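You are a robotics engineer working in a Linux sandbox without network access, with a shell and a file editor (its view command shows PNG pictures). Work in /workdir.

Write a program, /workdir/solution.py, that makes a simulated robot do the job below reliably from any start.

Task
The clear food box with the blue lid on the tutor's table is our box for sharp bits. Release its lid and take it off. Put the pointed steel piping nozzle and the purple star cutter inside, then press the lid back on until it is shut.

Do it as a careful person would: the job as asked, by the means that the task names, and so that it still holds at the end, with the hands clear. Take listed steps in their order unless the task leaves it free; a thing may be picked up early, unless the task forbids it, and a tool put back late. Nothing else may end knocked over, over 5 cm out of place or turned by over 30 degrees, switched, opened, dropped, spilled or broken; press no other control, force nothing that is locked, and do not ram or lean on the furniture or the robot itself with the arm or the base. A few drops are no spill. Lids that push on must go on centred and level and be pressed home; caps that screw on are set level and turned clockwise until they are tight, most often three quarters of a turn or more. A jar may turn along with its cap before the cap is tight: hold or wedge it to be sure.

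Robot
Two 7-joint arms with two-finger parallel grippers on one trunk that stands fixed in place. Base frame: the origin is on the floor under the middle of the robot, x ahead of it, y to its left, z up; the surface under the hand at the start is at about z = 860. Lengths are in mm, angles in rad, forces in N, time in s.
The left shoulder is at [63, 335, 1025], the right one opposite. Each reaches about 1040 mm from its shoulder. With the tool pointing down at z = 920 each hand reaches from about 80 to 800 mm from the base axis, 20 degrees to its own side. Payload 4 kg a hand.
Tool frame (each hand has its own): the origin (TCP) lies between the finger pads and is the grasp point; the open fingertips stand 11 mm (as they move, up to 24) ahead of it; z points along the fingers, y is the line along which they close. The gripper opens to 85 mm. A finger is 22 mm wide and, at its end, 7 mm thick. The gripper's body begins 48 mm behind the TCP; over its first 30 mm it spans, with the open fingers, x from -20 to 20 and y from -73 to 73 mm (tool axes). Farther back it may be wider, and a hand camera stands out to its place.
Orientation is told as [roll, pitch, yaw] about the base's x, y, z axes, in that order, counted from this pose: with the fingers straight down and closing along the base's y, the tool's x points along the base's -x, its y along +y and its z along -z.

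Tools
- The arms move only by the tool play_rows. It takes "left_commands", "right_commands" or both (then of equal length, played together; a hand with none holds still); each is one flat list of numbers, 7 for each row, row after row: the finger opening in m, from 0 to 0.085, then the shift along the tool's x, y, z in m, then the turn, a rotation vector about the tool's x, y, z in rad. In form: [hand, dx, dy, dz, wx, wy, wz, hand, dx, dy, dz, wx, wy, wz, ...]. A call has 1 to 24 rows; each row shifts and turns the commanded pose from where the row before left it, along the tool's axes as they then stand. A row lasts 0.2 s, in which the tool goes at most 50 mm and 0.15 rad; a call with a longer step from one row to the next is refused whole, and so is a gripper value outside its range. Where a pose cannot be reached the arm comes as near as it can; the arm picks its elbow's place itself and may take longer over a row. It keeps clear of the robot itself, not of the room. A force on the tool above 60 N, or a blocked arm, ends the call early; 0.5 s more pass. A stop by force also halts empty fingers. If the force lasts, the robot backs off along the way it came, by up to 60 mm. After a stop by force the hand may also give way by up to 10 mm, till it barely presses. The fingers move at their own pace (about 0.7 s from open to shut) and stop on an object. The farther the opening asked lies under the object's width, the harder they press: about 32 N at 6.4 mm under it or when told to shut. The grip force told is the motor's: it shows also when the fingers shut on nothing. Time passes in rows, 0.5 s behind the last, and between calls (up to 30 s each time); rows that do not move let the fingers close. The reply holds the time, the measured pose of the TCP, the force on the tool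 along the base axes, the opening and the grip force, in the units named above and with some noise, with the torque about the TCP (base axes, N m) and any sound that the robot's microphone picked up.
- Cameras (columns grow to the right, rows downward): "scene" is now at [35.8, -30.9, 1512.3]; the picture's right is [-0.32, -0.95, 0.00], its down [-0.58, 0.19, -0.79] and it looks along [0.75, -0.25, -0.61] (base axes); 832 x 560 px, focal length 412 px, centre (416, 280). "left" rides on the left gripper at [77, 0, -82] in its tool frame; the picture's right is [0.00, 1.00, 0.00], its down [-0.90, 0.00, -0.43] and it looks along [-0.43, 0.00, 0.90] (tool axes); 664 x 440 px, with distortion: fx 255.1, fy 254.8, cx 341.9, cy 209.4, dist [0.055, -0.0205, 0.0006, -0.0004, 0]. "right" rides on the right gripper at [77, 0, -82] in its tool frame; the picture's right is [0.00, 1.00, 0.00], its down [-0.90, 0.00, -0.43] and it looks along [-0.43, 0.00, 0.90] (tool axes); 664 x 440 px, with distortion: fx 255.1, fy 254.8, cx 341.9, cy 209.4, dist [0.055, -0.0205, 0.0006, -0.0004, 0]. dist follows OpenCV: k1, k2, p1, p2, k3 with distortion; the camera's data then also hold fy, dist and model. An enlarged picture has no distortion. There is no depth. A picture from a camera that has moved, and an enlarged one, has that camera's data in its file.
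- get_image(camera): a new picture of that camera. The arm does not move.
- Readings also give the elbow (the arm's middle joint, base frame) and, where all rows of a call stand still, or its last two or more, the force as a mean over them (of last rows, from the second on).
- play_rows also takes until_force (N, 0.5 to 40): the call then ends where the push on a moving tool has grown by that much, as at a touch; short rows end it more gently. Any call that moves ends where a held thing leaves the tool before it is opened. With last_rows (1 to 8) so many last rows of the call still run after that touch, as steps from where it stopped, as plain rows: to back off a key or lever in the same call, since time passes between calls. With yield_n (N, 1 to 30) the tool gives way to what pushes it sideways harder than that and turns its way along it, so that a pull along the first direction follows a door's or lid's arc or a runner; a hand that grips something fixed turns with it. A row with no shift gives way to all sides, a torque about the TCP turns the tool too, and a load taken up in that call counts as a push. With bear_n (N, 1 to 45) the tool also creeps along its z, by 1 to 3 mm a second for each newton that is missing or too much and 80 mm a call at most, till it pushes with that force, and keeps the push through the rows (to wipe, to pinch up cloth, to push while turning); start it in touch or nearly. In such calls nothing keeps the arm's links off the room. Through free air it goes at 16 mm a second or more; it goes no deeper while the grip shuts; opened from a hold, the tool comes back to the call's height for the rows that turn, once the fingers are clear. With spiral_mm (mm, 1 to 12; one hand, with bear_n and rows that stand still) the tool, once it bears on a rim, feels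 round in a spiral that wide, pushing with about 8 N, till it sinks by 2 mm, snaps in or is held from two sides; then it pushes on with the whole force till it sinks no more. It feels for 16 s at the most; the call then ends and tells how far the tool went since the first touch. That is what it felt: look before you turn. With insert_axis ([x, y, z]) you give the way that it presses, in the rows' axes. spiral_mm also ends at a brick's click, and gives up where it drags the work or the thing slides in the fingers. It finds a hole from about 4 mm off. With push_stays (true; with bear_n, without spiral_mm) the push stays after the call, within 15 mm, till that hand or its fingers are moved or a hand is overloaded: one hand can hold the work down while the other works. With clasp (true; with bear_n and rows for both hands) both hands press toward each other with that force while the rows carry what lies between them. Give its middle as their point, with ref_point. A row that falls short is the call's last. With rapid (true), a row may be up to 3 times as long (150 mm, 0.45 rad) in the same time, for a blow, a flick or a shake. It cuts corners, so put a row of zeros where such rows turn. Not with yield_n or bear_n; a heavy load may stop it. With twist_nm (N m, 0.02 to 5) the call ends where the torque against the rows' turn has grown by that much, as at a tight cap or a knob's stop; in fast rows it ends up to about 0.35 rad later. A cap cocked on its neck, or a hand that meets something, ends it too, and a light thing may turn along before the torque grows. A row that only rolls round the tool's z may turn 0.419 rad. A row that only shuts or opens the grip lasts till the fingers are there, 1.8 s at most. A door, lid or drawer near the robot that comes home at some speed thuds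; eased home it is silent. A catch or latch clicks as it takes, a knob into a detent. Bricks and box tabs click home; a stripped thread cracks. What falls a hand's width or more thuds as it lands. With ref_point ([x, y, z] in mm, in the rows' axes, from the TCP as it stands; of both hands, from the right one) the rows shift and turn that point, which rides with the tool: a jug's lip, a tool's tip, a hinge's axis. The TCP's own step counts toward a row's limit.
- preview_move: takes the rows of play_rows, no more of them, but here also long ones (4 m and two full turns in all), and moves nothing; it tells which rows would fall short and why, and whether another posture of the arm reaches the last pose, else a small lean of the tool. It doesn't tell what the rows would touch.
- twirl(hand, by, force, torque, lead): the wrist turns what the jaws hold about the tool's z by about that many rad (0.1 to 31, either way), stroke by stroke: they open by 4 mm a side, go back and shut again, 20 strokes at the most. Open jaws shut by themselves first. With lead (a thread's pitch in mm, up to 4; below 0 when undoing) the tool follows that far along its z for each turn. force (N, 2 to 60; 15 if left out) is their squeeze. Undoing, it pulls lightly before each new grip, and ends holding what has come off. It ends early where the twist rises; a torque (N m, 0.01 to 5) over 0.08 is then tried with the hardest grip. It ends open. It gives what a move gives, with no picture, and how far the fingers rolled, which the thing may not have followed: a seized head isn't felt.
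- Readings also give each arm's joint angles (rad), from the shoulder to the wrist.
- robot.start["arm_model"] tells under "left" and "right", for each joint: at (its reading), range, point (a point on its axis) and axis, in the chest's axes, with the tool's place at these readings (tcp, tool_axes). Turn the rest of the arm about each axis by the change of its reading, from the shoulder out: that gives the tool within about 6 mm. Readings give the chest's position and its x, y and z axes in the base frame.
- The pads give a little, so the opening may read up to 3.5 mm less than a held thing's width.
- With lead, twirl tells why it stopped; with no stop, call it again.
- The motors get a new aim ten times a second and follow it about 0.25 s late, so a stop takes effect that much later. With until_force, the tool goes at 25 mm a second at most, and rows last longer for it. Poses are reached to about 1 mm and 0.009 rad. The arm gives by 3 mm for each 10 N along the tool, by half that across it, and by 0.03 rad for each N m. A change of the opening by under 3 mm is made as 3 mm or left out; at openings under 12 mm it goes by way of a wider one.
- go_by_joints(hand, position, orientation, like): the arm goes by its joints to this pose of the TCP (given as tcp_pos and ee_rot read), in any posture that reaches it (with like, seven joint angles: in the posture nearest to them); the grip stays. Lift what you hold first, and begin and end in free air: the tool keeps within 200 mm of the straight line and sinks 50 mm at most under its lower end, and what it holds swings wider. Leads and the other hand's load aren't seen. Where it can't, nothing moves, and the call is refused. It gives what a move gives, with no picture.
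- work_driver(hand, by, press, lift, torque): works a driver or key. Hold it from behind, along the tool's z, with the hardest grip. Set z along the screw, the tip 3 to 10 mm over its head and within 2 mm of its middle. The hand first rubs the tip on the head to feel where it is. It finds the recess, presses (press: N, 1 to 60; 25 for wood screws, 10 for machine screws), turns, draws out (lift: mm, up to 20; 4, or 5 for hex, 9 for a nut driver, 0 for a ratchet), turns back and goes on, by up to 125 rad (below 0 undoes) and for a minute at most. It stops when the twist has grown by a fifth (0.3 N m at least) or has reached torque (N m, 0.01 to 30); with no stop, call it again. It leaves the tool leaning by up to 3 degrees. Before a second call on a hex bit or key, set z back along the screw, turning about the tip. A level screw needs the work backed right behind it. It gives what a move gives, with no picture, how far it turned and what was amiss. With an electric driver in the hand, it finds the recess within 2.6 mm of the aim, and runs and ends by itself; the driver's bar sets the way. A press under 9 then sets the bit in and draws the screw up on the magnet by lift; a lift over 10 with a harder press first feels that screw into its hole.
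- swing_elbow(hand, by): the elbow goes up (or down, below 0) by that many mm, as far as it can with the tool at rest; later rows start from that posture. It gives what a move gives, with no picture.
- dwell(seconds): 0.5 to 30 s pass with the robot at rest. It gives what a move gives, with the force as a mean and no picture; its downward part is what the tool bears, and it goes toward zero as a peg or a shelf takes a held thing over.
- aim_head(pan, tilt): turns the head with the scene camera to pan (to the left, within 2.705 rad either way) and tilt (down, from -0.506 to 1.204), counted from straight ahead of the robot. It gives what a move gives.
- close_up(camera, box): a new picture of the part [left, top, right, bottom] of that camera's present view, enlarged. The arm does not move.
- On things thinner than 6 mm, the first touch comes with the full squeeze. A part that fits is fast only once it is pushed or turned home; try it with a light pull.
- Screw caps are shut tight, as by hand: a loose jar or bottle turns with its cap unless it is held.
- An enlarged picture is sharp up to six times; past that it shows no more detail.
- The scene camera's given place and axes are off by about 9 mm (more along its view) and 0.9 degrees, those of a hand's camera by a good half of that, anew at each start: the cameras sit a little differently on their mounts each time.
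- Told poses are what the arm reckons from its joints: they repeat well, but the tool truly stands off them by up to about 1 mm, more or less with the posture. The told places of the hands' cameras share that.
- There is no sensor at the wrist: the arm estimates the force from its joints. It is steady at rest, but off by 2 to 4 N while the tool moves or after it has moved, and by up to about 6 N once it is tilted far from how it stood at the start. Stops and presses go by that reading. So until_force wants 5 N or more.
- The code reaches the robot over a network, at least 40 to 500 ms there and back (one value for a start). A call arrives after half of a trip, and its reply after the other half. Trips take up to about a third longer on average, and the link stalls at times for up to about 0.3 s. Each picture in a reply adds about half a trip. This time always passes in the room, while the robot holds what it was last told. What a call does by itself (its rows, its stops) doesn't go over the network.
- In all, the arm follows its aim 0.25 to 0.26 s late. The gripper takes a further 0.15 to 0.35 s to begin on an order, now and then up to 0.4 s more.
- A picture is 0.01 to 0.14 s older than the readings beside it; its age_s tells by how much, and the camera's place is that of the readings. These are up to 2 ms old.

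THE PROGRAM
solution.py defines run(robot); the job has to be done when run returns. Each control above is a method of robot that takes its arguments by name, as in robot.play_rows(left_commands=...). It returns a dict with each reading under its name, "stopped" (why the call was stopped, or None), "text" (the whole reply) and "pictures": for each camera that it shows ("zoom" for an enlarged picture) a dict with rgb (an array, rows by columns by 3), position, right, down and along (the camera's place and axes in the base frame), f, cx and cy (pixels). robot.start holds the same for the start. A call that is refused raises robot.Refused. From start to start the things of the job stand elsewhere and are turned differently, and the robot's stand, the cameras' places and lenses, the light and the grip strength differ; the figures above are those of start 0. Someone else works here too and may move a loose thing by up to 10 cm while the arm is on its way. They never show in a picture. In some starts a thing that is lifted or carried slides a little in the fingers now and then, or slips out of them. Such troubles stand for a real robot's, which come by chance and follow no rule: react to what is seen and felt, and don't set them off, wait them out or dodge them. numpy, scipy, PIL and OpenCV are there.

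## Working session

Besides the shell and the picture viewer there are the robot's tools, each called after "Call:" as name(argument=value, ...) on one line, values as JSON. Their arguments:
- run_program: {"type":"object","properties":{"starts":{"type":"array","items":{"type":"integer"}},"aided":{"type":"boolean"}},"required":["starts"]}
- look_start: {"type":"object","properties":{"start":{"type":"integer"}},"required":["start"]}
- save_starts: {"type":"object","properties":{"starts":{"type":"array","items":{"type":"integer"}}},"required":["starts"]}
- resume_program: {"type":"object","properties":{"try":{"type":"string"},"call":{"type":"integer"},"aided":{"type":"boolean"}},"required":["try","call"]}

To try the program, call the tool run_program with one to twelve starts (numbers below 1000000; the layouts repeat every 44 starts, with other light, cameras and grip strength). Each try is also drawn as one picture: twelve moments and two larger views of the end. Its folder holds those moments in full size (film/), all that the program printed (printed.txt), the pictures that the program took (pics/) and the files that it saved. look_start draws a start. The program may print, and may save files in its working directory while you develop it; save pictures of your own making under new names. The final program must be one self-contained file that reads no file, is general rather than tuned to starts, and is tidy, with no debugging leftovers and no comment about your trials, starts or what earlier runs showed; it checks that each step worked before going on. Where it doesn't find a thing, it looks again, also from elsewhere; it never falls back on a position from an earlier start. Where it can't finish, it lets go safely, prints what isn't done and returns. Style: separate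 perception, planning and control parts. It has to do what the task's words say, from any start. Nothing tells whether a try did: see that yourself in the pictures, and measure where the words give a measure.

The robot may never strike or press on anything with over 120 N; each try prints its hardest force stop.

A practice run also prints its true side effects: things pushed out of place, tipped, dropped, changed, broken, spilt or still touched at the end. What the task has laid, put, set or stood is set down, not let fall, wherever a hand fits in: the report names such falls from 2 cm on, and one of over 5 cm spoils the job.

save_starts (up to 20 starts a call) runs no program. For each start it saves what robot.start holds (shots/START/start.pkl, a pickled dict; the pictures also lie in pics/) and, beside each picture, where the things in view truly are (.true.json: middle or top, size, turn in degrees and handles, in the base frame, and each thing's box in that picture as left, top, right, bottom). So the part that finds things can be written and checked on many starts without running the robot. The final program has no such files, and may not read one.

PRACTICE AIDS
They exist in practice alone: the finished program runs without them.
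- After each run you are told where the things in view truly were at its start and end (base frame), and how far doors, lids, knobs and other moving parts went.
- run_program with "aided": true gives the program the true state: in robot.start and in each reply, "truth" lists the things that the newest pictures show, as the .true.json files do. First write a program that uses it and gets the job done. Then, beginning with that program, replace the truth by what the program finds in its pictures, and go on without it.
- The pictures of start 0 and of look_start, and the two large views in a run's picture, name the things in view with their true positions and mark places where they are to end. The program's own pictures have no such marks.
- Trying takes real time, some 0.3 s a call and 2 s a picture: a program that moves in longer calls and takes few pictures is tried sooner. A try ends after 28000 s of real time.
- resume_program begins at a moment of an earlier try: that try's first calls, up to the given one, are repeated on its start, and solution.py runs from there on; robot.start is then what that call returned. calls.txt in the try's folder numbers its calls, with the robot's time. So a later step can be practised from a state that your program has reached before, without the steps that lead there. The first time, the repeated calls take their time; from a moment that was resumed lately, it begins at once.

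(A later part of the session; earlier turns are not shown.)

```bash
cd /workdir; cat src/c_planning.py
```

```text
# =====================================================================================
# Planning
# =====================================================================================

WIDE_OPEN = 85.0
WRIST_BEHIND_TCP = 309.5
STOWED = np.array([-0.7, 0.1, 0.0, 1.2, 0.0, 1.7, 0.0])
CARRY_Z = 84.0
PINCH_DIP = 0.6
LID_JAWS = 29.0


class Arm:
    """The kinematics of one arm, for many postures at a time."""

    def __init__(self, start, hand):
        model = start['arm_model'][hand]
        chest = pose(start['chest position'], np.array(start['chest axes']).T)
        self.at, self.range = np.array(model['at']), np.array(model['range'])
        self.points = apply(chest, np.array(model['point']))
        axes = np.array(model['axis']) @ chest[:3, :3].T
        self.axes = axes / np.linalg.norm(axes, axis=1, keepdims=True)
        self.cross = np.cross(np.eye(3), self.axes[:, None])
        self.tool = chest @ pose(model['tcp'], np.array(model['tool_axes']).T)
        self.shoulder = np.r_[self.points[0, :2], self.points[1, 2]]

    def forward(self, postures):
        """The tool's poses, and a point on each joint's axis with that axis."""
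        T = np.tile(np.eye(4), (len(postures), 1, 1))
        joint = T.copy()
        points, axes = [], []
        for point, axis, cross, angle in zip(self.points, self.axes, self.cross, (postures - self.at).T):
            points.append(T[:, :3, :3] @ point + T[:, :3, 3])
            axes.append(T[:, :3, :3] @ axis)
            angle = angle[:, None, None]
            joint[:, :3, :3] = np.eye(3) + np.sin(angle) * cross + (1 - np.cos(angle)) * (cross @ cross)
            joint[:, :3, 3] = point - joint[:, :3, :3] @ point
            T = T @ joint
        return T @ self.tool, np.stack(points, 1), np.stack(axes, 1)

    def track(self, postures, goals, rounds, free=np.ones(7)):
        """Least joint motion towards the goals. Returns the postures and which ones got there."""
        for _ in range(rounds):
            tools, points, axes = self.forward(postures)
            turns = Rotation.from_matrix(goals[:, :3, :3] @ tools[:, :3, :3].swapaxes(1, 2)).as_rotvec()
            errors = np.hstack([(goals - tools)[:, :3, 3] / 300, turns])
            slopes = np.concatenate([np.cross(axes, tools[:, None, :3, 3] - points) / 300, axes], 2)
            slopes *= free[:, None]
            damped = slopes.swapaxes(1, 2) @ slopes + 1e-3 * np.eye(6)
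            steps = (slopes @ np.linalg.solve(damped, errors[..., None]))[..., 0]
            postures = postures + steps / np.maximum(1, np.abs(steps).max(1, keepdims=True) / 0.5)
        return postures, np.linalg.norm(errors, axis=1) < 0.01

    def postures_for(self, goals):
        """Six postures for each goal: three places of the elbow, the wrist either way round."""
        toward = wrist_of(goals) - self.shoulder
        seeds = np.tile([0, 0.5, 0, 1.3, 0, 1.1, 0], (len(goals), 3, 1))
        seeds[..., 0] = np.arctan2(toward[:, 1], toward[:, 0])[:, None] * self.axes[0, 2]
        seeds[..., 2] = [-0.5, 0, 0.5]
        seeds, goals = seeds.reshape(-1, 7), np.repeat(goals, 3, 0)
        roll = self.forward(seeds)[0][:, :3, :3].swapaxes(1, 2) @ goals[:, :3, :3]
        seeds[:, 6] = np.arctan2(roll[:, 1, 0] - roll[:, 0, 1], roll[:, 0, 0] + roll[:, 1, 1])
        seeds[:, 6] *= np.sign(self.axes[6] @ self.tool[:3, 2])
        postures = self.track(seeds, goals, 18, free=np.array([1, 1, 0, 1, 1, 1, 1]))[0]
        flipped = postures * [1, 1, 1, 1, 1, -1, 1] + [0, 0, 0, 0, np.pi, 0, np.pi]
        return (np.stack([postures, flipped], 1).reshape(-1, 6, 7) + np.pi) % (2 * np.pi) - np.pi

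    def links(self, postures):
        """Middles of balls that fill the upper arm and the forearm."""
        points = self.forward(postures.reshape(-1, 7))[1]
        share = np.linspace(0, 1, 6)[:, None]
        balls = [points[:, None, a] * (1 - share) + points[:, None, b] * share for a, b in [(2, 3), (3, 5)]]
        return np.concatenate(balls, 1).reshape(*postures.shape[:-1], -1, 3)

    def strain(self, paths):
        """How awkward each path of postures is; endless where it comes to a joint's stop."""
        slack = np.minimum(paths - self.range[:, 0], self.range[:, 1] - paths).min((1, 2))
        wrist_bend = np.abs(paths[..., 5]).min(1)
        travel = np.abs(np.diff(paths, axis=1)).sum((1, 2))
        cost = (2 * np.exp(-slack / 0.15) + 1.5 * np.exp(-wrist_bend / 0.15) + 0.04 * travel
                + 0.2 * np.abs(paths[..., 2]).max(1))
        return np.where(slack > 0.07, cost, np.inf)


def wrist_of(tools):
    return tools[..., :3, 3] - WRIST_BEHIND_TCP * tools[..., :3, 2]


def fingertip_ahead(opening):
    return np.sqrt(57 ** 2 - (opening / 2 - 6) ** 2) - 32.7


def hand_balls(opening):
    """The gripper, its camera and the wrist, as rows of x, y, z and radius in the tool's frame."""
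    half, tip = opening / 2, fingertip_ahead(opening)
    rungs = [(11, half, half + 7, tip), (11, half, half + 7, tip - 7)]
    rungs += [(11 + 3 * (back > 30), half, half + 13.5, tip - back) for back in (12, 19, 26, 33, 40)]
    rungs += [(14, half + 4, half + 23, tip - 45), (19, half + 6, half + 32.5, tip - 50),
              (19, 30, half / 2 + 50, tip / 2 - 60), (19, 30, max(66, half + 28), -70), (19, 30, 58, -92)]
    finger = np.vstack([cuboid([-x, 0, x], [inner, outer], [z]) for x, inner, outer, z in rungs])
    points = np.vstack([finger, finger * [1, -1, 1],
                        filled((-20, 20), (-30, 30), (-92, -48), 22),
                        filled((64, 97), (-14, 14), (-119, -80), 20),
                        filled((-55, -30), (-20, 20), (-126, -87), 25),
                        filled((40, 78), (-46, 46), (-173, -139), 35)])
    wrist = [[0, 0, -z, 42 + 6 * (z > 180)] for z in (125, 160, 200, 240, 280, 310)]
    return np.vstack([np.pad(points, ((0, 0), (0, 1))), wrist])


def body_balls(name, scene):
    """A carried thing, in its own frame."""
    if name == 'lid':
        points = np.vstack([filled((-70, 70), (-49, 49), (0, 17), 18),
                            filled((-86, 86), (-25, 25), (-10, 10), 22)])
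    elif name == 'star':
        points = np.vstack(TIPPED_STAR_SHAPE if name in scene.tipped else STAR_SHAPE)
    elif name in scene.tipped:
        points = np.vstack([cuboid([-14, 8], [-11, 11], [0, 22]), cuboid([30], [-5, 5], [0, 12])])
    else:
        points = np.vstack([rounded_outline(12, 12, 12, z, 2) for z in (0, 25)] + [[0, 0, 46]])
    return np.pad(points, ((0, 0), (0, 1)))


def slab(half_length, half_width, radius, low, high, x=0.0):
    def distance(points):
        side = rounded_distance(points - np.float32([x, 0, 0]), half_length, half_width, radius)
        cap = np.maximum(points[..., 2] - high, low - points[..., 2])
        return np.hypot(np.maximum(side, 0), np.maximum(cap, 0)) + np.minimum(np.maximum(side, cap), 0)
    return distance


def drum(radius, high):
    return slab(radius, radius, radius, -50, high)


def box_walls(points):
    """Distance to everything under the rim that is not the inside of the open box."""
    flare = 6 * np.clip(points[..., 2] / RIM_Z, 0, 1)
    side, cap = flare - rounded_distance(points, 69, 32.5, 17), points[..., 2] - RIM_Z
    return np.hypot(np.maximum(side, 0), np.maximum(cap, 0)) + np.minimum(np.maximum(side, cap), 0)


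def obstacles(scene, other_arm=None):
    """For each thing: its pose, the distance functions of its parts, and the berth it is given."""
    standing = [drum(12, 6), drum(10.5, 18), drum(8.5, 44)]
    nozzle = [slab(23, 12, 8, -50, 24, x=8)] if 'nozzle' in scene.tipped else standing
    star = slab(STAR_RADIUS, 10, 1, -50, 50) if 'star' in scene.tipped else drum(STAR_RADIUS, STAR_HEIGHT)
    things = {
        'table': (scene.table, [lambda points: points[..., 2]], 0),
        'rail': (scene.table, [slab(14, 510, 0, -50, 88, x=-290), slab(40, 125, 0, -50, 30, x=-240),
                               slab(24, 125, 0, -50, 75, x=-256)], 12),
        'trunk': (shift(x=-40), [slab(140, 130, 60, 0, 1700)], 0),
        'cake': (scene.cake, [drum(122, 20), drum(102, 190), drum(70, 265)], 14),
        'cookie': (scene.cookie, [drum(36, 9)], 4),
        'box': (scene.box, [slab(74, 38, 20, -50, 28), slab(81, 45, 25, 28, RIM_Z)], 2),
        'walls': (scene.box, [box_walls], 0),
        'lid': (scene.lid, [slab(86, 49, 27, -10, 17)], 2),
        'star': (scene.star, [star], 2),
        'nozzle': (scene.nozzle, nozzle, 2),
    }
    if other_arm is not None:
        balls = [lambda points, ball=ball: np.linalg.norm(points - ball[:3], axis=-1) - ball[3]
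                 for ball in other_arm]
        things['arm'] = (pose(), balls, 10)
    return {name: entry for name, entry in things.items() if entry[0] is not None}


def clearances(things, middles, radii):
    """For each thing, the room left between it and each set of balls. middles: sets x balls x 3."""
    rooms = []
    for T, parts, berth in things:
        local = apply(inverse(T).astype(np.float32), middles.astype(np.float32).reshape(-1, 3))
        distance = np.min([part(local) for part in parts], 0).reshape(middles.shape[:2])
        rooms.append((distance - radii).min(1) - berth)
    return np.array(rooms)


def swept(tools, balls):
    """The balls of a body at each of its poses. tools: sets x poses x 4 x 4."""
    middles = balls[:, :3] @ tools[..., :3, :3].swapaxes(-1, -2) + tools[..., None, :3, 3]
    return middles.reshape(len(tools), -1, 3), np.tile(balls[:, 3], tools.shape[1])


@dataclass
class Leg:
    """One straight stretch of a route."""
    opening: float
    near: tuple = ()
    steps: int = 2
    loaded: bool = False
    in_box: bool = False


@dataclass
class Plan:
    hand: str
    poses: np.ndarray
    postures: np.ndarray
    cost: float
    choice: int
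    grip: np.ndarray = None
    spot: np.ndarray = None


@dataclass
class Grips:
    """The ways to take a thing, in its own frame.

    Each way has four tool poses: to look from, close by, gripping, and drawn back after letting
    go. turns are the turns that leave the thing looking the same.
    """
    ways: np.ndarray
    costs: np.ndarray
    turns: np.ndarray
    opening: float
    width: float
    release: float


def top_grips(contact, overlap, headings, symmetry, opening, width, tilts, look_rolls=(0.0,)):
    """Grips from above, leaning about the line along which the fingers close."""
    ways, costs = [], []
    for heading, tilt, roll in itertools.product(headings, tilts, look_rolls):
        tool = shift(*contact) @ aim(heading, np.pi / 2 - tilt) @ shift(z=overlap - fingertip_ahead(width))
        ways.append([tool @ shift(z=-100) @ turn(z=roll), tool @ shift(z=-50), tool, raised(tool, CARRY_Z)])
        costs.append(5 * tilt ** 2 - 0.4 * tilt)
    turns = np.array([turn(z=k * 2 * np.pi / symmetry) for k in range(symmetry)])
    return Grips(np.array(ways), np.array(costs), turns, opening, width, width + 6)


def pinch_pose(roll):
    """The tool across the lid's long edge: one finger under the skirt, one on the rim."""
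    tool = shift(y=-LID_HALF_WIDTH) @ aim(np.pi / 2, PINCH_DIP) @ shift(x=10, z=-18.5)
    return tool @ turn(z=roll)


def grips_for(name, scene):
    tilts = np.array([-0.45, -0.3, -0.15, 0, 0.15, 0.25, 0.35, 0.45, 0.55])
    both_ways, stereo = (0, np.pi), (-0.9, 0.9)
    if name == 'star' and name in scene.tipped:
        return top_grips((0, 0, 33), 9, both_ways, 2, 42, STAR_HEIGHT, tilts)
    if name == 'star':
        between_two_tips = (STAR_RADIUS * np.cos(STAR_PITCH), 0, 14)
        return top_grips(between_two_tips, 4.5, both_ways, 5, 70, 52, tilts)
    if name == 'nozzle' and name in scene.tipped:
        return top_grips((0, 0, 10), 5.5, both_ways, 1, 40, 19, tilts[1:-2] * 0.8, stereo)
    if name == 'nozzle':
        return top_grips((0, 0, 22), 0, (0,), 18, 38, 15, tilts, stereo)
    ways = []
    for roll in (-np.pi / 2, np.pi / 2):
        tool = pinch_pose(roll)
        beside = shift(y=-20, z=2) @ tool
        ways.append([beside @ shift(z=-75), beside, tool, beside])
    return Grips(np.array(ways), np.zeros(2), np.array([turn(), turn(z=np.pi)]), 22, 21, 22)


class Planner:
    """Chooses, for each step, a hand and a route that it can reach and that keeps clear."""

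    def __init__(self, start, posture_of):
        self.arms = {hand: Arm(start, hand) for hand in HANDS}
        self.posture_of = posture_of

    def crowding(self, hand, routes, legs, things, load=None):
        """How tight each route is for the hand and its load; endless if it collides or is too far."""
        stretch = np.linalg.norm(wrist_of(routes) - self.arms[hand].shoulder, axis=-1)
        costs = np.exp((np.minimum(stretch.max(1), 730) - 722) / 14)
        costs[(stretch.max(1) > 727) | (stretch.min(1) < 275)] = np.inf
        for k, leg in enumerate(legs):
            open_ = np.flatnonzero(np.isfinite(costs))
            if not len(open_):
                break
            tools = stations(routes[open_, k], routes[open_, k + 1], leg.steps)
            skipped = (*leg.near, 'box' if leg.in_box else 'walls')
            around = [entry for name, entry in things.items() if name not in skipped]
            room = clearances(around, *swept(tools, hand_balls(leg.opening)))
            if leg.loaded:
                balls, in_tool = load
                beside = [entry for name, entry in things.items() if name not in (*skipped, 'table')]
                room = np.vstack([room, clearances(beside, *swept(tools @ in_tool[open_, None], balls))])
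            costs[open_] += np.where(room.min(0) < 0, np.inf, np.exp(-np.abs(room) / 5).sum(0))
        return costs

    def choose(self, hand, routes, costs, legs, things, load=None, from_here=False):
        """The best route that the arm can follow, or None. The cheap ones are tried first."""
        arm, now = self.arms[hand], self.posture_of(hand)
        order = np.argsort(costs)[:min(np.isfinite(costs).sum(), 600)]
        around = [things[name] for name in ('table', 'rail', 'trunk', 'cake', 'arm') if name in things]
        for batch in np.split(order, range(60, len(order), 60)):
            batch_load = load and (load[0], load[1][batch])
            totals = costs[batch] + self.crowding(hand, routes[batch], legs, things, batch_load)
            batch, totals = batch[np.isfinite(totals)], totals[np.isfinite(totals)]
            if not len(batch):
                continue
            postures = np.tile(now, (len(batch), 1, 1))
            if not from_here:
                postures = arm.postures_for(routes[batch, 0])
            batch, totals = (np.repeat(values, postures.shape[1]) for values in (batch, totals))
            postures, reached = arm.track(postures.reshape(-1, 7), routes[batch, 0], 3)
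            path, marks = [postures], [0]
            for k, leg in enumerate(legs):
                for goals in stations(routes[batch, k], routes[batch, k + 1], 2 * leg.steps).swapaxes(0, 1)[1:]:
                    postures, arrived = arm.track(postures, goals, 3)
                    reached &= arrived
                    path.append(postures)
                marks.append(len(path) - 1)
            path = np.stack(path, 1)
            room = clearances(around, arm.links(path[:, ::2]).reshape(len(path), -1, 3), 55).min(0)
            totals = totals + arm.strain(path) + np.exp(-np.abs(room) / 20)
            totals += 0.12 * np.abs(path[:, 0] - now).max(1)
            totals[~reached | (room < 0)] = np.inf
            best = totals.argmin()
            if np.isfinite(totals[best]):
                return Plan(hand, routes[batch[best]], path[best, marks], totals[best], batch[best])
        return None

    def way(self, hand, goal, opening, scene, other_arm=None):
        """Postures through which the empty hand can go by its joints to a goal posture."""
        arm, now = self.arms[hand], self.posture_of(hand)
        things = [entry for name, entry in obstacles(scene, other_arm).items() if name != 'walls']
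        up = np.array([0, -1, 0, 0, 0, 0, 0])
        middle = (now + goal) / 2
        options = [[]] + [[middle + lift * up] for lift in (0.15, 0.3, 0.5)]
        options += [[now + lift * up, goal + lift * up] for lift in (0.2, 0.4, 0.6)] + [[STOWED]]
        rooms = []
        for option in options:
            stops = [now, *option, goal]
            path = np.vstack([np.linspace(a, b, 20) for a, b in zip(stops, stops[1:])])
            room = np.minimum(clearances(things, *swept(arm.forward(path)[0][:, None], hand_balls(opening))),
                              clearances(things, arm.links(path), 55)).min(0)
            if room.min() > min(30, 0.85 * room[0], 0.85 * room[-1], room[0] - 1, room[-1] - 1):
                return stops[1:]
            rooms.append((room.min(), stops[1:]))
        room, stops = max(rooms, key=lambda entry: entry[0])
        return stops if room > 5 else None

    def views(self, scene, target, stances, hands=HANDS):
        """Poses that point a hand at a target, one for each stance: a distance and a roll."""
        routes, costs = [], []
        for heading, dip in itertools.product(np.radians(np.arange(-180, 180, 15)), (0.6, 0.8, 1.0, 1.15, 1.3)):
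            tool = shift(*target) @ aim(heading, dip)
            routes.append([tool @ shift(z=-distance) @ turn(z=roll) for distance, roll in stances])
            costs.append(3 * (dip - 1.15) ** 2 + 0.1 * abs(heading))
        routes = np.array(routes)
        legs = [Leg(WIDE_OPEN, steps=4)] * len(stances)
        routes, things = np.concatenate([routes, routes[:, -1:]], 1), obstacles(scene)
        for name, (T, parts, berth) in things.items():
            things[name] = T, parts, berth + 20
        return best_of(self.choose(hand, routes, costs + self.crowding(hand, routes, legs, things), legs, things)
                       for hand in hands)

    def hold(self, scene, hand):
        """The route on which a hand takes the box low down at one end. spot: where the box then is."""
        routes, costs, boxes = [], [], []
        for end, askew, dip in itertools.product((0, np.pi), np.arange(-4, 5) * 0.05, (0.45, 0.52)):
            fingertips = scene.box @ turn(z=end) @ shift(x=-48) @ turn(z=askew)
            tool = fingertips @ shift(z=16) @ aim(0, dip) @ shift(z=-fingertip_ahead(77))
            routes.append([raised(tool @ shift(z=-85), 35), tool @ shift(z=-65), tool])
            costs.append(6 * abs(askew) + 3 * (dip - 0.45))
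            boxes.append(fingertips @ shift(x=48) @ turn(z=-end))
        legs = [Leg(WIDE_OPEN), Leg(WIDE_OPEN, ('box', 'lid', 'table'), 4)]
        plan = self.choose(hand, np.array(routes), np.array(costs), legs, obstacles(scene))
        return plan and replace(plan, spot=boxes[plan.choice])

    def pinch(self, scene, hand, other_arm):
        """The route on which a hand takes the shut lid by its edge and lifts it."""
        grips = [side @ pinch_pose(roll) for side in (turn(), turn(z=np.pi)) for roll in (-np.pi / 2, np.pi / 2)]
        tools = scene.lid @ np.array(grips)
        routes = np.stack([tools @ shift(z=-80), tools @ shift(z=-45), tools, raised(tools, 35)], 1)
        legs = [Leg(60), Leg(40, ('box', 'lid'), 3), Leg(21, ('box', 'lid'))]
        plan = self.choose(hand, routes, np.zeros(len(grips)), legs, obstacles(scene, other_arm))
        return plan and replace(plan, grip=grips[plan.choice % 2])

    def arm_balls(self, hand, posture):
        """A coarse body of one arm, for the other one to keep clear of."""
        arm = self.arms[hand]
        tool = arm.forward(posture[None])[0][0]
        body = np.array([[0, y, z, 22] for y in (-52, 52) for z in (-5, -35, -65)]
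                        + [[0, 0, -80, 42], [80, 0, -100, 28], [50, -25, -156, 35], [50, 25, -156, 35]]
                        + [[0, 0, -z, 48] for z in (130, 190, 250)], float)
        body[:, :3] = apply(tool, body[:, :3])
        return np.vstack([body, np.pad(arm.links(posture), ((0, 0), (0, 1)), constant_values=55)])

    def opening(self, scene):
        """The plans of the hand that holds the box and of the one that lifts the lid, or None."""
        pairs = []
        for holder, lifter in (HANDS, HANDS[::-1]):
            hold = self.hold(scene, holder)
            if hold:
                held = replace(scene, box=hold.spot, lid=raised(hold.spot, LID_SHUT_Z))
                pinch = self.pinch(held, lifter, self.arm_balls(holder, hold.postures[-1]))
                if pinch:
                    pairs.append((hold, pinch))
        return min(pairs, key=lambda pair: pair[0].cost + pair[1].cost, default=None)

    def transfer(self, scene, name, spots, spot_costs, to_box=False, hands=HANDS, held=None):
        """The route that takes a thing and sets it on one of the spots.

        Its poses: look, close by, grip, lifted, over the spot, set down, drawn back. With held (the
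        tool's pose in the thing's frame) the hand has the thing already and starts where it is.
        """
        grips, thing = grips_for(name, scene), getattr(scene, name)
        if held is not None:
            way = grips.ways[np.abs(grips.ways[:, 2, :3, :3] - held[:3, :3]).sum((1, 2)).argmin()]
            ways = np.array([[held, held, held, way[3] @ inverse(way[2]) @ held]])
            grips = replace(grips, ways=ways, costs=np.zeros(1), turns=np.eye(4)[None])
        things = obstacles(replace(scene, **{name: None}))
        if name == 'lid':
            things = {other: entry for other, entry in things.items()
                      if other not in SHARP_BITS or not over_box(scene, entry[0])}
        from_box = ('box',) if name == 'lid' and over_box(scene, thing, 60) else ()
        onto_box = ('box',) if name == 'lid' and to_box else ()
        in_box = to_box and name != 'lid'
        pick_legs = [Leg(grips.opening, from_box, 2), Leg(grips.opening, ('table', *from_box), 3),
                     Leg(grips.width, ('table', *from_box), 2, True)]
        if held is not None:
            pick_legs = [Leg(grips.width, tuple(set(things) - {'trunk'}), 1)] * 3
        place_legs = [Leg(grips.release, ('table', *onto_box), 3, True, in_box),
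                      Leg(grips.release, ('table', *onto_box), 1, False, in_box)]
        legs = pick_legs + [Leg(grips.width, (), 8, True)] + place_legs

        picks = (thing @ grips.turns)[:, None, None] @ grips.ways[:, :3]
        lifted = raised(picks[:, :, 2:], TABLE_Z + CARRY_Z - thing[2, 3])
        picks = np.concatenate([picks, lifted], 2)
        places = spots[:, None, None] @ grips.ways[:, [2, 2, 3]]
        places[:, :, 0, 2, 3] += TABLE_Z + CARRY_Z - spots[:, None, 2, 3]
        if onto_box:
            places[:, :, 0] = hooking(spots)[0][:, None] @ grips.ways[:, 2]
        turning = np.arccos(np.clip((thing @ grips.turns)[:, :3, 0] @ spots[:, :3, 0].T, -1, 1))
        body, in_tool = body_balls(name, scene), np.linalg.inv(grips.ways[:, 2])

        def part_costs(hand, parts, part_legs):
            load = body, np.tile(in_tool, (len(parts), 1, 1))
            flat = parts.reshape(-1, *parts.shape[2:])
            return self.crowding(hand, flat, part_legs, things, load).reshape(parts.shape[:2])

        plans = []
        for hand in hands:
            pick_costs = part_costs(hand, picks, pick_legs) + grips.costs
            if not np.isfinite(pick_costs).any():
                continue
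            place_costs = part_costs(hand, places[:, :, 1:], [replace(place_legs[0], steps=1, loaded=not in_box)])
            costs = (pick_costs[:, None] + place_costs + spot_costs[:, None]
                     + np.where(turning < 2.8, 0.2 * turning, np.inf)[..., None])
            side, spot, way = np.unravel_index(np.argsort(costs, axis=None)[:600], costs.shape)
            routes = np.concatenate([picks[side, way], places[spot, way]], 1)
            plan = self.choose(hand, routes, costs[side, spot, way], legs, things,
                               (body, in_tool[way]), held is not None)
            if plan:
                plans.append(replace(plan, grip=grips.ways[way[plan.choice], 2], spot=spots[spot[plan.choice]]))
        return best_of(plans)

    def into_box(self, scene, name, hands=HANDS, held=None):
        """The route into the box; where the hand does not fit down to the floor, as deep as it does."""
        spots, costs = spots_in_box(scene, name)
        for short in (0, 7, 14):
            plan = self.transfer(scene, name, raised(spots, short), costs, True, hands, held)
            if plan:
                return plan
        return None

    def press(self, scene):
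        """The route on which shut fingers come down on the middle of the lid."""
        routes, costs = [], []
        for heading, tilt in itertools.product(np.radians(np.arange(-180, 180, 20)), (0, 0.15, 0.3, 0.45, 0.6)):
            tool = shift(*scene.lid[:3, 3]) @ shift(z=LID_DISH_Z) @ aim(heading, np.pi / 2 - tilt)
            tool = tool @ shift(z=-fingertip_ahead(0))
            routes.append([raised(tool @ shift(z=-85), 20), raised(tool, 20), raised(tool, -5)])
            costs.append(4 * (tilt - 0.15) ** 2)
        routes, legs, things = np.array(routes), [Leg(0), Leg(0, ('box', 'lid'))], obstacles(scene)
        return best_of(self.choose(hand, routes, costs + self.crowding(hand, routes, legs, things), legs, things)
                       for hand in HANDS)


def best_of(plans):
    return min(filter(None, plans), key=lambda plan: plan.cost, default=None)


def over_box(scene, T, margin=0.0):
    """Whether a thing's origin lies within the box's opening, seen from above."""
    return rounded_distance(apply(inverse(scene.box), T[:3, 3]), 75, 39, 20) < margin


def other_hand(hand):
    return HANDS[1 - HANDS.index(hand)]


def lid_is_parked(scene):
    return scene.lid[2, 3] < TABLE_Z + LID_PARKED_Z + 15 and tilt_of(scene.lid) < 0.12


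def lid_is_seated(scene, leeway):
    """Whether the lid lies on the box, nowhere more than so much higher than when it is shut."""
    corners = apply(scene.lid, cuboid([-60, 60], [-35, 35], [0]))
    heights = corners[:, 2] - TABLE_Z - LID_SHUT_Z
    return over_box(scene, scene.lid) and heights.min() > -10 and heights.max() < leeway


def lid_jaws_shift(tool):
    """The shift that keeps the lower finger in its place when the jaws open from the lid's edge."""
    return shift(y=np.sign(tool[2, 1]) * (LID_JAWS - 21) / 2)


def hooking(seat):
    """The lid's poses on its way to a seat: over it, near edge down, pushed snug, level, seated.

    The lid has next to no play. It keeps pushing the box a little, which centres the box under it.
    """
    def hinged(y, z, angle):
        return seat @ shift(y=y - 46, z=z) @ turn(x=angle) @ shift(y=46)

    return (hinged(-8, 31, 0.27), hinged(-8, 1.5, 0.27), hinged(2, 1.5, 0.27),
            hinged(7, 2.5, -0.02), hinged(8, 0, -0.02))


def under_skirt(lid, tool):
    """The pose in which the open jaws' lower finger lies under the skirt, as low as a table lets it."""
    place = np.sign(apply(inverse(lid), tool[:3, 3])[1]) * (LID_HALF_WIDTH + 3.5)
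    return pose(apply(lid, np.array([0, place, 20.5])), tool[:3, :3])


def spots_in_box(scene, name):
    """The nozzle goes to an end, which leaves the middle to the star and the wider grip on it."""
    if name == 'lid':
        rows = [(0, 0, LID_RESTING_Z, yaw, 0) for yaw in (0, np.pi)]
    elif name == 'star':
        rows = [(x, y, BOX_FLOOR_Z, side * np.pi / 2 + askew, 0) for x in (-16, -12, -7, 0, 7, 12, 16)
                for y in (-5, 0, 5) for side in (-1, 1) for askew in (-0.12, 0, 0.12)]
    else:
        rows = [(end * x, y, BOX_FLOOR_Z, quarter * np.pi / 2 + askew, abs(50 - x) / 8) for end in (-1, 1)
                for x in (30, 36, 41, 46, 50) for y in (-14, 0, 14) for quarter in range(4)
                for askew in (-0.35, 0, 0.35)]
    return np.array([scene.box @ upright(*row[:4]) for row in rows]), np.array([row[4] for row in rows], float)


def spots_on_table(scene, name, near=None, keep_free=None):
    """Free places for a thing; the nearer, and the more room they leave around others, the better."""
    thing = getattr(scene, name)
    reach, z = (75, LID_PARKED_Z) if name == 'lid' else (28, 0.0)
    yaws = yaw_of(thing) + np.arange(-3, 4) * 0.35 if name == 'lid' else np.radians(np.arange(0, 360, 45))
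    places = apply(scene.table, plane_grid(TABLE_HALF - reach - 30, 35.0).reshape(-1, 3))
    others = obstacles(replace(scene, **{name: None}))
    rooms = {other: clearances([others[other]], places[:, None] + 10 * UP, reach)[0]
             for other in others if other not in ('table', 'walls')}
    costs = np.linalg.norm(places - (thing if near is None else near)[:3, 3], axis=1) / 200
    for other, room in rooms.items():
        wanted = {'star': 70, 'nozzle': 70, 'box': 45 if name == 'lid' else 80, 'cake': 60}.get(other, 15)
        costs += np.where(room < 5, np.inf, 4 * np.maximum(1 - room / wanted, 0))
    if keep_free is not None:
        low = keep_free[keep_free[:, 2] < TABLE_Z + 70, :2]
        costs[np.linalg.norm(places[:, None, :2] - low, axis=-1).min(1) < reach + 25] = np.inf
    best = np.argsort(costs)[:min(np.isfinite(costs).sum(), 400 // len(yaws))]
    spots = [upright(*place[:2], TABLE_Z + z, yaw) for place in places[best] for yaw in yaws]
    return np.array(spots), np.repeat(costs[best], len(yaws))
```

```bash
cd /workdir; cat src/b_perception.py
```

```text
# =====================================================================================
# Perception
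# =====================================================================================

class View:
    """A picture without distortion or colour cast, and the pose of its camera."""

    def __init__(self, camera, picture, mount, table):
        self.camera = camera
        self.f = float(picture['f'])
        self.centre = np.array([picture['cx'], picture['cy']]) - 0.5
        self.rgb = np.asarray(picture['rgb'], np.float32)
        if picture.get('dist') is not None:
            ideal = np.array([[self.f, 0, self.centre[0]], [0, self.f, self.centre[1]], [0, 0, 1]])
            lens = ideal.copy()
            lens[1, 1] = picture.get('fy', self.f)
            self.rgb = cv2.undistort(self.rgb, lens, np.array(picture['dist'], float), None, ideal)
        self.size = np.array(self.rgb.shape[1::-1])
        axes = np.column_stack([picture['right'], picture['down'], picture['along']])
        self.told = pose(picture['position'], Rotation.from_matrix(axes).as_matrix())
        self.pose = self.told @ mount
        self.rgb /= self.colour_cast(table)
        logs = np.log(cv2.GaussianBlur(self.rgb, (0, 0), 0.7) + 15)
        self.red = logs[..., 0] - logs[..., 1]
        self.blue = logs[..., 2] - logs[..., 1]

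    def colour_cast(self, table):
        """The tint of the grey table top."""
        grid = cuboid(np.linspace(-0.7, 0.9, 70) * TABLE_HALF[0],
                      np.linspace(-0.8, 0.8, 120) * TABLE_HALF[1], [0])
        colours = self.sample(self.rgb, apply(table, grid)[None])[0] + 1
        tints = colours / colours[:, 1:2]
        grey = (colours[:, 1] > 70) & (colours.max(1) < 250) & (np.abs(np.log(tints)).max(1) < 0.17)
        return np.median(tints[grey], 0) if grey.sum() > 20 else np.ones(3, np.float32)

    def pixels(self, in_camera):
        return self.centre + self.f * in_camera[..., :2] / np.maximum(in_camera[..., 2:], 1.0)

    def project(self, points):
        return self.pixels(apply(inverse(self.pose), points))

    def shows(self, points):
        pixels = self.project(points)
        return ((pixels >= 0) & (pixels < self.size - 1)).all(-1)

    def ray(self, pixel):
        direction = self.pose[:3, :3] @ np.r_[(pixel - self.centre) / self.f, 1]
        return self.pose[:3, 3], direction / np.linalg.norm(direction)

    def sample(self, image, points):
        pixels = self.project(points).astype(np.float32)
        return cv2.remap(image, pixels[..., 0], pixels[..., 1], cv2.INTER_LINEAR)

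    def mask(self, shape, T):
        """Where a shape at this pose lies in the picture."""
        mask = np.zeros(self.rgb.shape[:2], np.float32)
        for part in shape:
            part = apply(inverse(self.pose) @ T, part)
            if (part[:, 2] > 20).any():
                pixels = np.clip(self.pixels(part[part[:, 2] > 20]), -1e4, 1e4)
                cv2.fillConvexPoly(mask, cv2.convexHull(pixels.round().astype(np.int32)), 1.0)
        return mask


def ramp(values, low, high):
    return np.clip((values - low) / (high - low), 0, 1).astype(np.float32)


def lid_colour(view):
    return ramp(view.blue - view.red, 0.05, 0.14) * ramp(view.red, 0.0, -0.03)


def star_colour(view):
    return (ramp(view.blue, 0.05, 0.18) * ramp(view.red, -0.02, 0.04)
            * ramp(view.blue - view.red, -0.03, 0.04))


def icing_colour(view):
    return (ramp(view.red, 0.07, 0.18) * ramp(view.blue, -0.04, 0.02)
            * ramp(view.red - view.blue, 0.0, 0.06) * ramp(view.rgb[..., 0], 40, 70))


def tan_colour(view):
    return ramp(view.red - view.blue, 0.07, 0.2) * ramp(view.blue, -0.02, -0.06)


def dark_colour(view):
    return ramp(view.rgb.max(-1), 120, 70)


def centroid(image):
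    moments = cv2.moments(image)
    return np.array([moments['m10'], moments['m01']]) / max(moments['m00'], 1e-6)


def rounded_distance(points, half_length, half_width, radius):
    """Signed distance in the plane from a rounded rectangle."""
    x = np.abs(points[..., 0]) - (half_length - radius)
    y = np.abs(points[..., 1]) - (half_width - radius)
    return np.hypot(np.maximum(x, 0), np.maximum(y, 0)) + np.minimum(np.maximum(x, y), 0) - radius


def plane_grid(half, step):
    xs, ys = (np.arange(-int(h / step), int(h / step) + 1) * step for h in half)
    return np.stack([*np.meshgrid(xs, ys, indexing='ij'), np.zeros((len(xs), len(ys)))], -1)


def patch_scores(view, colour, table, z, outline, bands, step, yaw=0.0):
    """For each place on the table, how well a colour fills an outline at height z and ends there.

    bands are two ranges of distance from the outline: the one to be filled and the one to be free.
    """
    grid = plane_grid(TABLE_HALF + 100, step)
    chart = view.sample(colour, apply(table @ shift(z=z), grid))
    cells = plane_grid([np.hypot(*outline[:2]) + bands[1][1]] * 2, step)
    distance = rounded_distance(apply(turn(z=-yaw), cells), *outline)
    inside, outside = ((distance >= low) & (distance <= high) for low, high in bands)
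    kernel = (inside / inside.sum() - outside / outside.sum()).astype(np.float32)
    on_table = rounded_distance(grid, *TABLE_HALF, 0) < 25 - 0.8 * outline[1]
    return on_table * cv2.filter2D(chart, -1, kernel, borderType=cv2.BORDER_CONSTANT)


def peaks(scores, table, step, least, count=1):
    """The best few places that score at least so much, as poses on the table."""
    grid = plane_grid(TABLE_HALF + 100, step)
    places = []
    while len(places) < count and scores.max() >= least:
        top = grid[scores >= scores.max() - 1e-3]
        place = top[len(top) // 2]
        places.append(table @ shift(*place))
        scores = np.where(np.linalg.norm(grid - place, axis=-1) < 50, 0, scores)
    return places


def find_table(view, guess):
    """The table top, from where it ends against the wooden floor."""
    step = 5.0
    grid = plane_grid(TABLE_HALF + 350, step)
    cells = plane_grid(TABLE_HALF + 60, step)
    distance = rounded_distance(cells, *TABLE_HALF, 0)
    free_edges = cells[..., 0] > 100 - TABLE_HALF[0]
    kernel = (np.sign(distance) * (np.abs(distance) < 50) * free_edges).astype(np.float32)
    floor = ramp(view.red - view.blue, 0.12, 0.3)
    found = []
    for yaw in np.radians(np.arange(-20, 20.1, 0.5)):
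        frame = guess @ turn(z=yaw)
        scores = cv2.filter2D(view.sample(floor, apply(frame, grid)), -1, kernel,
                              borderType=cv2.BORDER_CONSTANT) / (kernel > 0).sum()
        found.append((scores.max(), frame @ shift(*grid.reshape(-1, 3)[scores.argmax()])))
    score, table = max(found, key=lambda entry: entry[0])
    return table if score > 0.25 else None


def find_cake(view, table):
    """The cake, by its black board and the bluish tier on it."""
    board = patch_scores(view, dark_colour(view), table, 12, (122,) * 3, [(-18, -3), (6, 22)], 3.0)
    bluish = ramp(view.blue - view.red, 0.03, 0.1)
    tier = patch_scores(view, bluish, table, 70, (95,) * 3, [(-95, -10), (100, 110)], 3.0)
    return next(iter(peaks(board * ramp(tier, 0, 0.3), table, 3.0, 0.1)), None)


def find_cookie(view, table):
    scores = patch_scores(view, tan_colour(view), table, 6, (35,) * 3, [(-35, -4), (6, 16)], 2.0)
    return next(iter(peaks(scores, table, 2.0, 0.45)), None)


def off_cake(view, scene):
    if scene.cake is None:
        return np.float32(1)
    return 1 - view.mask(CAKE_SHAPE[1:], scene.cake)


def along_polygon(corners, spacing):
    """Evenly spaced points round a polygon, and the number of the side that each lies on."""
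    sides = np.roll(corners, -1, 0) - corners
    ends = np.r_[0, np.cumsum(np.linalg.norm(sides, axis=1))]
    along = np.arange(spacing / 2, ends[-1], spacing)
    side = np.searchsorted(ends, along) - 1
    return corners[side] + sides[side] * ((along - ends[side]) / np.diff(ends)[side])[:, None], side


def outline_samples(view, shape, T, spacing=2.0, covers=()):
    """Points of a shape that lie on its outline in the picture, and the outline's normals there.

    covers are further parts that only hide some of the outline.
    """
    to_camera = inverse(view.pose) @ T
    hulls = []
    for part in (*shape, *covers):
        pixels = view.pixels(apply(to_camera, part))
        order = cv2.convexHull(pixels.astype(np.float32), returnPoints=False)[:, 0]
        sides = np.roll(pixels[order], -1, 0) - pixels[order]
        normals = sides[:, ::-1] * [1, -1] / (np.linalg.norm(sides, axis=1, keepdims=True) + 1e-9)
        hulls.append((part[order], normals, (pixels[order] * normals).sum(1)))
    all_points, all_normals = [], []
    for corners, normals, _ in hulls[:len(shape)]:
        points, side = along_polygon(corners, spacing)
        just_outside = view.pixels(apply(to_camera, points)) + 0.3 * normals[side]
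        free = np.all([(just_outside @ n.T - d).max(1) > 0 for _, n, d in hulls], 0)
        all_points.append(points[free])
        all_normals.append(normals[side][free])
    return np.vstack(all_points), np.vstack(all_normals)


def profiles(image, pixels, normals, offsets):
    """The image along each normal; not a number outside the picture."""
    grid = (pixels[:, None] + offsets[:, None] * normals[:, None]).astype(np.float32)
    return cv2.remap(image, grid[..., 0], grid[..., 1], cv2.INTER_LINEAR, borderValue=np.nan)


def steepest_fall(image, pixels, normals, reach):
    """How far out along each normal the image falls most steeply, and how steeply."""
    offsets = np.arange(-reach - 1, reach + 1.01, 0.5)
    values = profiles(image, pixels, normals, offsets)
    fall = np.nan_to_num(values[:, :-2] - values[:, 2:])
    peak = fall[:, 1:-1].argmax(1) + 1
    before, top, after = (fall[np.arange(len(peak)), peak + k] for k in (-1, 0, 1))
    fine = np.clip((after - before) / np.maximum(2 * top - before - after, 1e-6), -2, 2)
    return offsets[peak + 1] + 0.25 * fine, top


@dataclass
class Sighting:
    """A shape fitted to a picture: its pose, and the outline points that support it."""
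    view: View
    pose: np.ndarray
    points: np.ndarray
    normals: np.ndarray
    pixels: np.ndarray
    support: float


ON_A_LEVEL = np.array([100, 100, 1e-3, 1e-5, 1e-5, 1.0])
ANYHOW = np.array([100, 100, 20, 0.15, 0.15, 1.0])


def fit_outline(view, image, samples, guess, freedom, reach):
    """Move a thing from a guess, as far as freedom lets it, until its outline lies on the edges.

    samples gives the outline's points and normals for a pose; the image falls along the normals.
    """
    T = guess
    scale = view.f / np.linalg.norm(view.pose[:3, 3] - guess[:3, 3])
    for span in np.maximum(np.array([1, 1, 0.6, 0.35, 0.2, 0, 0]) * reach * scale, max(2.0, 1.5 * scale)):
        points, normals = samples(T)
        to_camera = inverse(view.pose) @ T
        local = apply(to_camera, points)
        pixels, depth = view.pixels(local), np.maximum(local[:, 2:], 1.0)
        offsets, fall = steepest_fall(image, pixels, normals, span)
        edge = fall > max(3.0, 0.3 * np.percentile(fall, 85))
        slope = np.column_stack([normals, -(normals * local[:, :2] / depth).sum(1)])
        slope = slope * view.f / depth @ to_camera[:3, :3]
        jacobian = np.hstack([slope, np.cross(points, slope)])
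        strayed, step = step_of(inverse(guess) @ T), np.zeros(6)
        for width in (span, span / 2, span / 3, span / 4):
            weights = edge / (1 + ((offsets - jacobian @ step) / width) ** 2) ** 2
            step = np.linalg.solve(jacobian.T @ (jacobian * weights[:, None]) + np.diag(freedom ** -2),
                                   jacobian.T @ (weights * offsets) - strayed / freedom ** 2)
        T = T @ nudge(step)
    good = edge & (np.abs(offsets - jacobian @ step) < max(1.0, scale))
    found = pixels + offsets[:, None] * normals
    return Sighting(view, T, points[good], normals[good], found[good], good.mean())


def fit_lid(view, guess, freedom):
    """Glare may pale the lid and the table may look bluish, so the rough fit is tried three ways."""
    blueness = cv2.GaussianBlur(np.maximum(view.rgb[..., 2] - view.rgb[..., 0], -3), (0, 0), 0.7)
    pale, deep = (level * np.tanh(blueness / level) for level in (22, 60))
    samples = partial(outline_samples, view, LID_SHAPE, covers=LID_FLAPS)
    roughs = [fit_outline(view, image, samples, guess, freedom, reach).pose
              for image, reach in ((pale, 12.0), (deep, 12.0), (pale, 4.0))]
    return max((fit_outline(view, deep, samples, rough, freedom, 2.0) for rough in roughs),
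               key=lambda sighting: sighting.support)


def spot_lid(view, scene, z):
    """Roughly where the lid is, if its skirt is about z over the table."""
    blue = lid_colour(view) * off_cake(view, scene)
    yaws = np.radians(np.arange(0, 180, 6))
    scores = [patch_scores(view, blue, scene.table, z + 10, (85, 49, 29), [(-49, -3), (6, 26)], 4.0, yaw)
              for yaw in yaws]
    best = np.argmax(np.max(scores, (1, 2)))
    places = peaks(scores[best], scene.table, 4.0, 0.3)
    return places[0] @ upright(0, 0, z, yaws[best]) if places else None


def line_chart(view, frame, half, step):
    """The fine lines in a level plane, as complex numbers with twice their normal's angle.

    Faint lines count as much as strong ones, and dark or coloured things do not count.
    """
    grey = view.rgb.mean(-1)
    plain = (grey > 0.4 * np.percentile(grey, 70)) & (np.abs(view.red - view.blue) < 0.15)
    plain = cv2.erode(plain.astype(np.float32), np.ones((7, 7)))
    places = apply(frame, plane_grid(half, step))
    scale = view.f / np.linalg.norm(view.pose[:3, 3] - frame[:3, 3])
    lightness = cv2.GaussianBlur(np.log(grey + 15), (0, 0), max(0.7, 0.5 * step * scale))
    along_x, along_y = np.gradient(view.sample(lightness, places), step)
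    slope = along_x + 1j * along_y
    return slope ** 2 / (np.abs(slope) ** 2 + 0.006 ** 2) * view.sample(plain, places)


def band_scores(chart, outline, width, step, yaw):
    """For each place, how well lines run along a band inside an outline, and not just outside it."""
    distance = rounded_distance(apply(turn(z=-yaw), plane_grid([92, 92], step)), *outline)
    band = ramp(distance, 1, -0.5) * ramp(distance, -width - 1, -width + 0.5)
    beyond = (distance > 2) & (distance < 6)
    along_x, along_y = np.gradient(distance, step)
    kernel = (along_x + 1j * along_y) ** 2 * (band / band.sum() - 0.5 * beyond / beyond.sum())
    return sum(cv2.matchTemplate(part(chart).astype(np.float32), part(kernel).astype(np.float32), cv2.TM_CCORR)
               for part in (np.real, np.imag))


def spot_box(view, guess, reach, swing, step):
    """The clear box within reach and swing of a guess, by the lines of its flange, and a score."""
    chart = line_chart(view, guess @ shift(z=FLANGE_Z), [reach + 92] * 2, step)
    places = plane_grid([reach] * 2, step)
    best = guess, 0.0
    for yaw in np.linspace(-swing, swing, 2 * int(swing * 50 / step) + 1):
        scores = band_scores(chart, FLANGE, FLANGE_WIDTH, step, yaw)
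        if scores.max() > best[1]:
            best = guess @ upright(*places.reshape(-1, 3)[scores.argmax()], yaw), scores.max()
    return best


def spot_stars(view, scene, least, count=1):
    """The places that look most like the star."""
    purple = star_colour(view) * off_cake(view, scene)
    scores = patch_scores(view, purple, scene.table, STAR_HEIGHT / 2, (27,) * 3, [(-27, -2), (10, 22)], 2.0)
    return peaks(scores, scene.table, 2.0, least, count)


def fit_star(view, rough, shape):
    """Turn a shape until it covers the purple blob near a rough pose best, then fit its outline."""
    around = view.mask([cuboid([-45, 45], [-45, 45], [0, 40])], rough)
    contours = cv2.findContours((star_colour(view) * around > 0.4).astype(np.uint8),
                                cv2.RETR_EXTERNAL, cv2.CHAIN_APPROX_SIMPLE)[0]
    blob = cv2.drawContours(np.zeros_like(around), contours, -1, 1.0, cv2.FILLED)
    middle = at_height(view.ray(centroid(blob)), rough[2, 3] + np.vstack(shape)[:, 2].mean())
    guesses = [upright(*middle[:2], rough[2, 3], yaw) for yaw in np.radians(np.arange(0, 180, 6))]
    guess = min(guesses, key=lambda T: np.abs(view.mask(shape, T) - blob).sum())
    purple = 100 * np.clip(view.blue, 0, 0.35)
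    return fit_outline(view, purple, partial(outline_samples, view, shape, spacing=1.5), guess, ON_A_LEVEL, 4.0)


def spot_icings(view, scene, least, count=1):
    """The rays to what looks most like the pink icing on the nozzle."""
    pink = icing_colour(view) * off_cake(view, scene)
    scores = patch_scores(view, pink, scene.table, 22, (8,) * 3, [(-8, 0), (14, 24)], 2.0)
    return [view.ray(centroid(pink * view.mask([cuboid([-18, 18], [-18, 18], [8, 36])], place)))
            for place in peaks(scores, scene.table, 2.0, least, count)]


def lying_nozzle(view, icing):
    """The pose of a nozzle on its side: the steel cone runs from the icing where the picture is busy."""
    grey = np.log(view.rgb.mean(-1) + 15)
    scale = view.f / np.linalg.norm(view.pose[:3, 3] - icing)
    busy = np.abs(grey - cv2.GaussianBlur(grey, (0, 0), 4 * scale)) * (1 - icing_colour(view))
    cone = filled((-14, 4), (-8, 8), (10, 10), 1.0)
    poses = [upright(*icing[:2], TABLE_Z, yaw) @ shift(x=-LYING_ICING_X)
             for yaw in np.radians(np.arange(0, 360, 4))]
    scores = np.array([view.sample(busy, apply(T, cone)[None]).mean() for T in poses])
    weights = np.maximum(scores - 0.7 * scores.max(), 0) * [T[:3, 0] @ poses[scores.argmax()][:3, 0] > 0.6
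                                                            for T in poses]
    x, y, _ = weights @ np.array(poses)[:, :3, 0]
    return upright(*icing[:2], TABLE_Z, np.arctan2(y, x)) @ shift(x=-LYING_ICING_X)


def at_height(ray, z):
    origin, direction = ray
    return origin + direction * (z - origin[2]) / direction[2]


def meeting_point(rays):
    """The point nearest to all rays, and how far it lies from the farthest."""
    across = [np.eye(3) - np.outer(direction, direction) for _, direction in rays]
    point = np.linalg.lstsq(sum(across), sum(a @ ray[0] for a, ray in zip(across, rays)), rcond=None)[0]
    return point, max(np.linalg.norm(a @ (point - ray[0])) for a, ray in zip(across, rays))


def solve_mount(sightings, lid, lid_spread, mount_spread):
    """How a camera truly sits on its mount, from its sightings of the shut lid.

    Returns the mount's correction, the lid's pose and the misfit in pixels.
    """
    spread = np.r_[mount_spread, lid_spread, np.tile([0.3] * 3 + [0.002] * 3, len(sightings))]

    def unpack(values):
        values = values * spread
        return nudge(values[:6]), lid @ upright(*values[6:8], 0, values[8]), values[9:].reshape(-1, 6)

    def misfits(values, wobbly=True):
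        mount, lid_pose, wobbles = unpack(values)
        errors = []
        for sighting, wobble in zip(sightings, wobbles):
            same_way = sighting.pose[:3, 0] @ lid[:3, 0] > 0
            camera = sighting.view.told @ mount @ nudge(wobble * wobbly)
            local = apply(inverse(camera) @ lid_pose @ turn(z=0 if same_way else np.pi), sighting.points)
            errors.append(((sighting.view.pixels(local) - sighting.pixels) * sighting.normals).sum(1))
        return np.concatenate(errors)

    best = least_squares(lambda values: np.r_[misfits(values), values], np.zeros(len(spread))).x
    return *unpack(best)[:2], np.sqrt(np.mean(misfits(best, wobbly=False) ** 2))



class Eyes:
    """Takes pictures and finds the things in them: roughly in a wide one, then in an enlarged one."""

    def __init__(self, body, scene):
        self.body, self.scene = body, scene
        self.mounts = {camera: np.eye(4) for camera in ('scene', *HANDS)}

    def look(self, camera):
        picture = self.body.call('get_image', camera=camera)['pictures'][camera]
        return View(camera, picture, self.mounts[camera], self.scene.table)

    def enlarge(self, view, T, half_sizes):
        """A close-up of a block around a pose."""
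        pixels = view.project(apply(T, cuboid(*[(-half, half) for half in half_sizes])))
        low, high = pixels.min(0), pixels.max(0)
        half = view.size * np.clip(((high - low) / view.size).max() / 2, 1 / 12, 1 / 2)
        if half[0] > 0.4 * view.size[0]:
            return view
        middle = np.clip((low + high) / 2, half, view.size - half)
        box = [int(round(edge)) for edge in (*(middle - half), *(middle + half))]
        picture = self.body.call('close_up', camera=view.camera, box=box)['pictures']['zoom']
        return View(view.camera, picture, self.mounts[view.camera], self.scene.table)

    def lid(self, view, z, freedom):
        """A sighting of the lid, whose skirt is about z over the table, or None."""
        guesses = [T for T in (self.scene.lid, spot_lid(view, self.scene, z)) if T is not None]
        if not guesses:
            return None
        rough = max((fit_lid(view, guess, freedom) for guess in guesses), key=lambda fit: fit.support).pose
        sighting = fit_lid(self.enlarge(view, raised(rough, 5), (105, 65, 15)), rough, freedom)
        return sighting if sighting.support > 0.5 else None

    def box(self, view, last):
        """The pose of the open box, where it last was unless it shows better nearby, or None."""
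        around = self.enlarge(view, raised(last, RIM_Z), (200, 170, 0))
        here, here_score = spot_box(around, last, 6, 0.06, 1.0)
        there, there_score = spot_box(around, last, 120, 0.7, 1.0)
        if there_score > max(0.29, 1.2 * here_score):
            here = there
        elif here_score < 0.22:
            return None
        return spot_box(self.enlarge(view, raised(here, RIM_Z), (94, 58, 0)), here, 3, 0.035, 0.25)[0]

    def star(self, view, z):
        """The pose of the star, which rests z over the table, and whether it is tipped; or None."""
        for rough in spot_stars(view, self.scene, 0.03, 3):
            near = self.enlarge(view, raised(rough, 20), (45, 45, 20))
            for place in spot_stars(near, self.scene, 0.12):
                flat, tipped = (fit_star(near, raised(place, z), shape) for shape in (STAR_SHAPE, TIPPED_STAR_SHAPE))
                best = max(flat, tipped, key=lambda sighting: sighting.support)
                if best.support > 0.4:
                    return best.pose, best is tipped
        return None

    def icing(self, view):
        """A close-up of the nozzle and the ray to its icing, or None."""
        for rough in spot_icings(view, self.scene, 0.05, 3):
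            near = self.enlarge(view, pose(at_height(rough, TABLE_Z + 22)), (42, 42, 10))
            for ray in spot_icings(near, self.scene, 0.35):
                return near, ray
        return None
```

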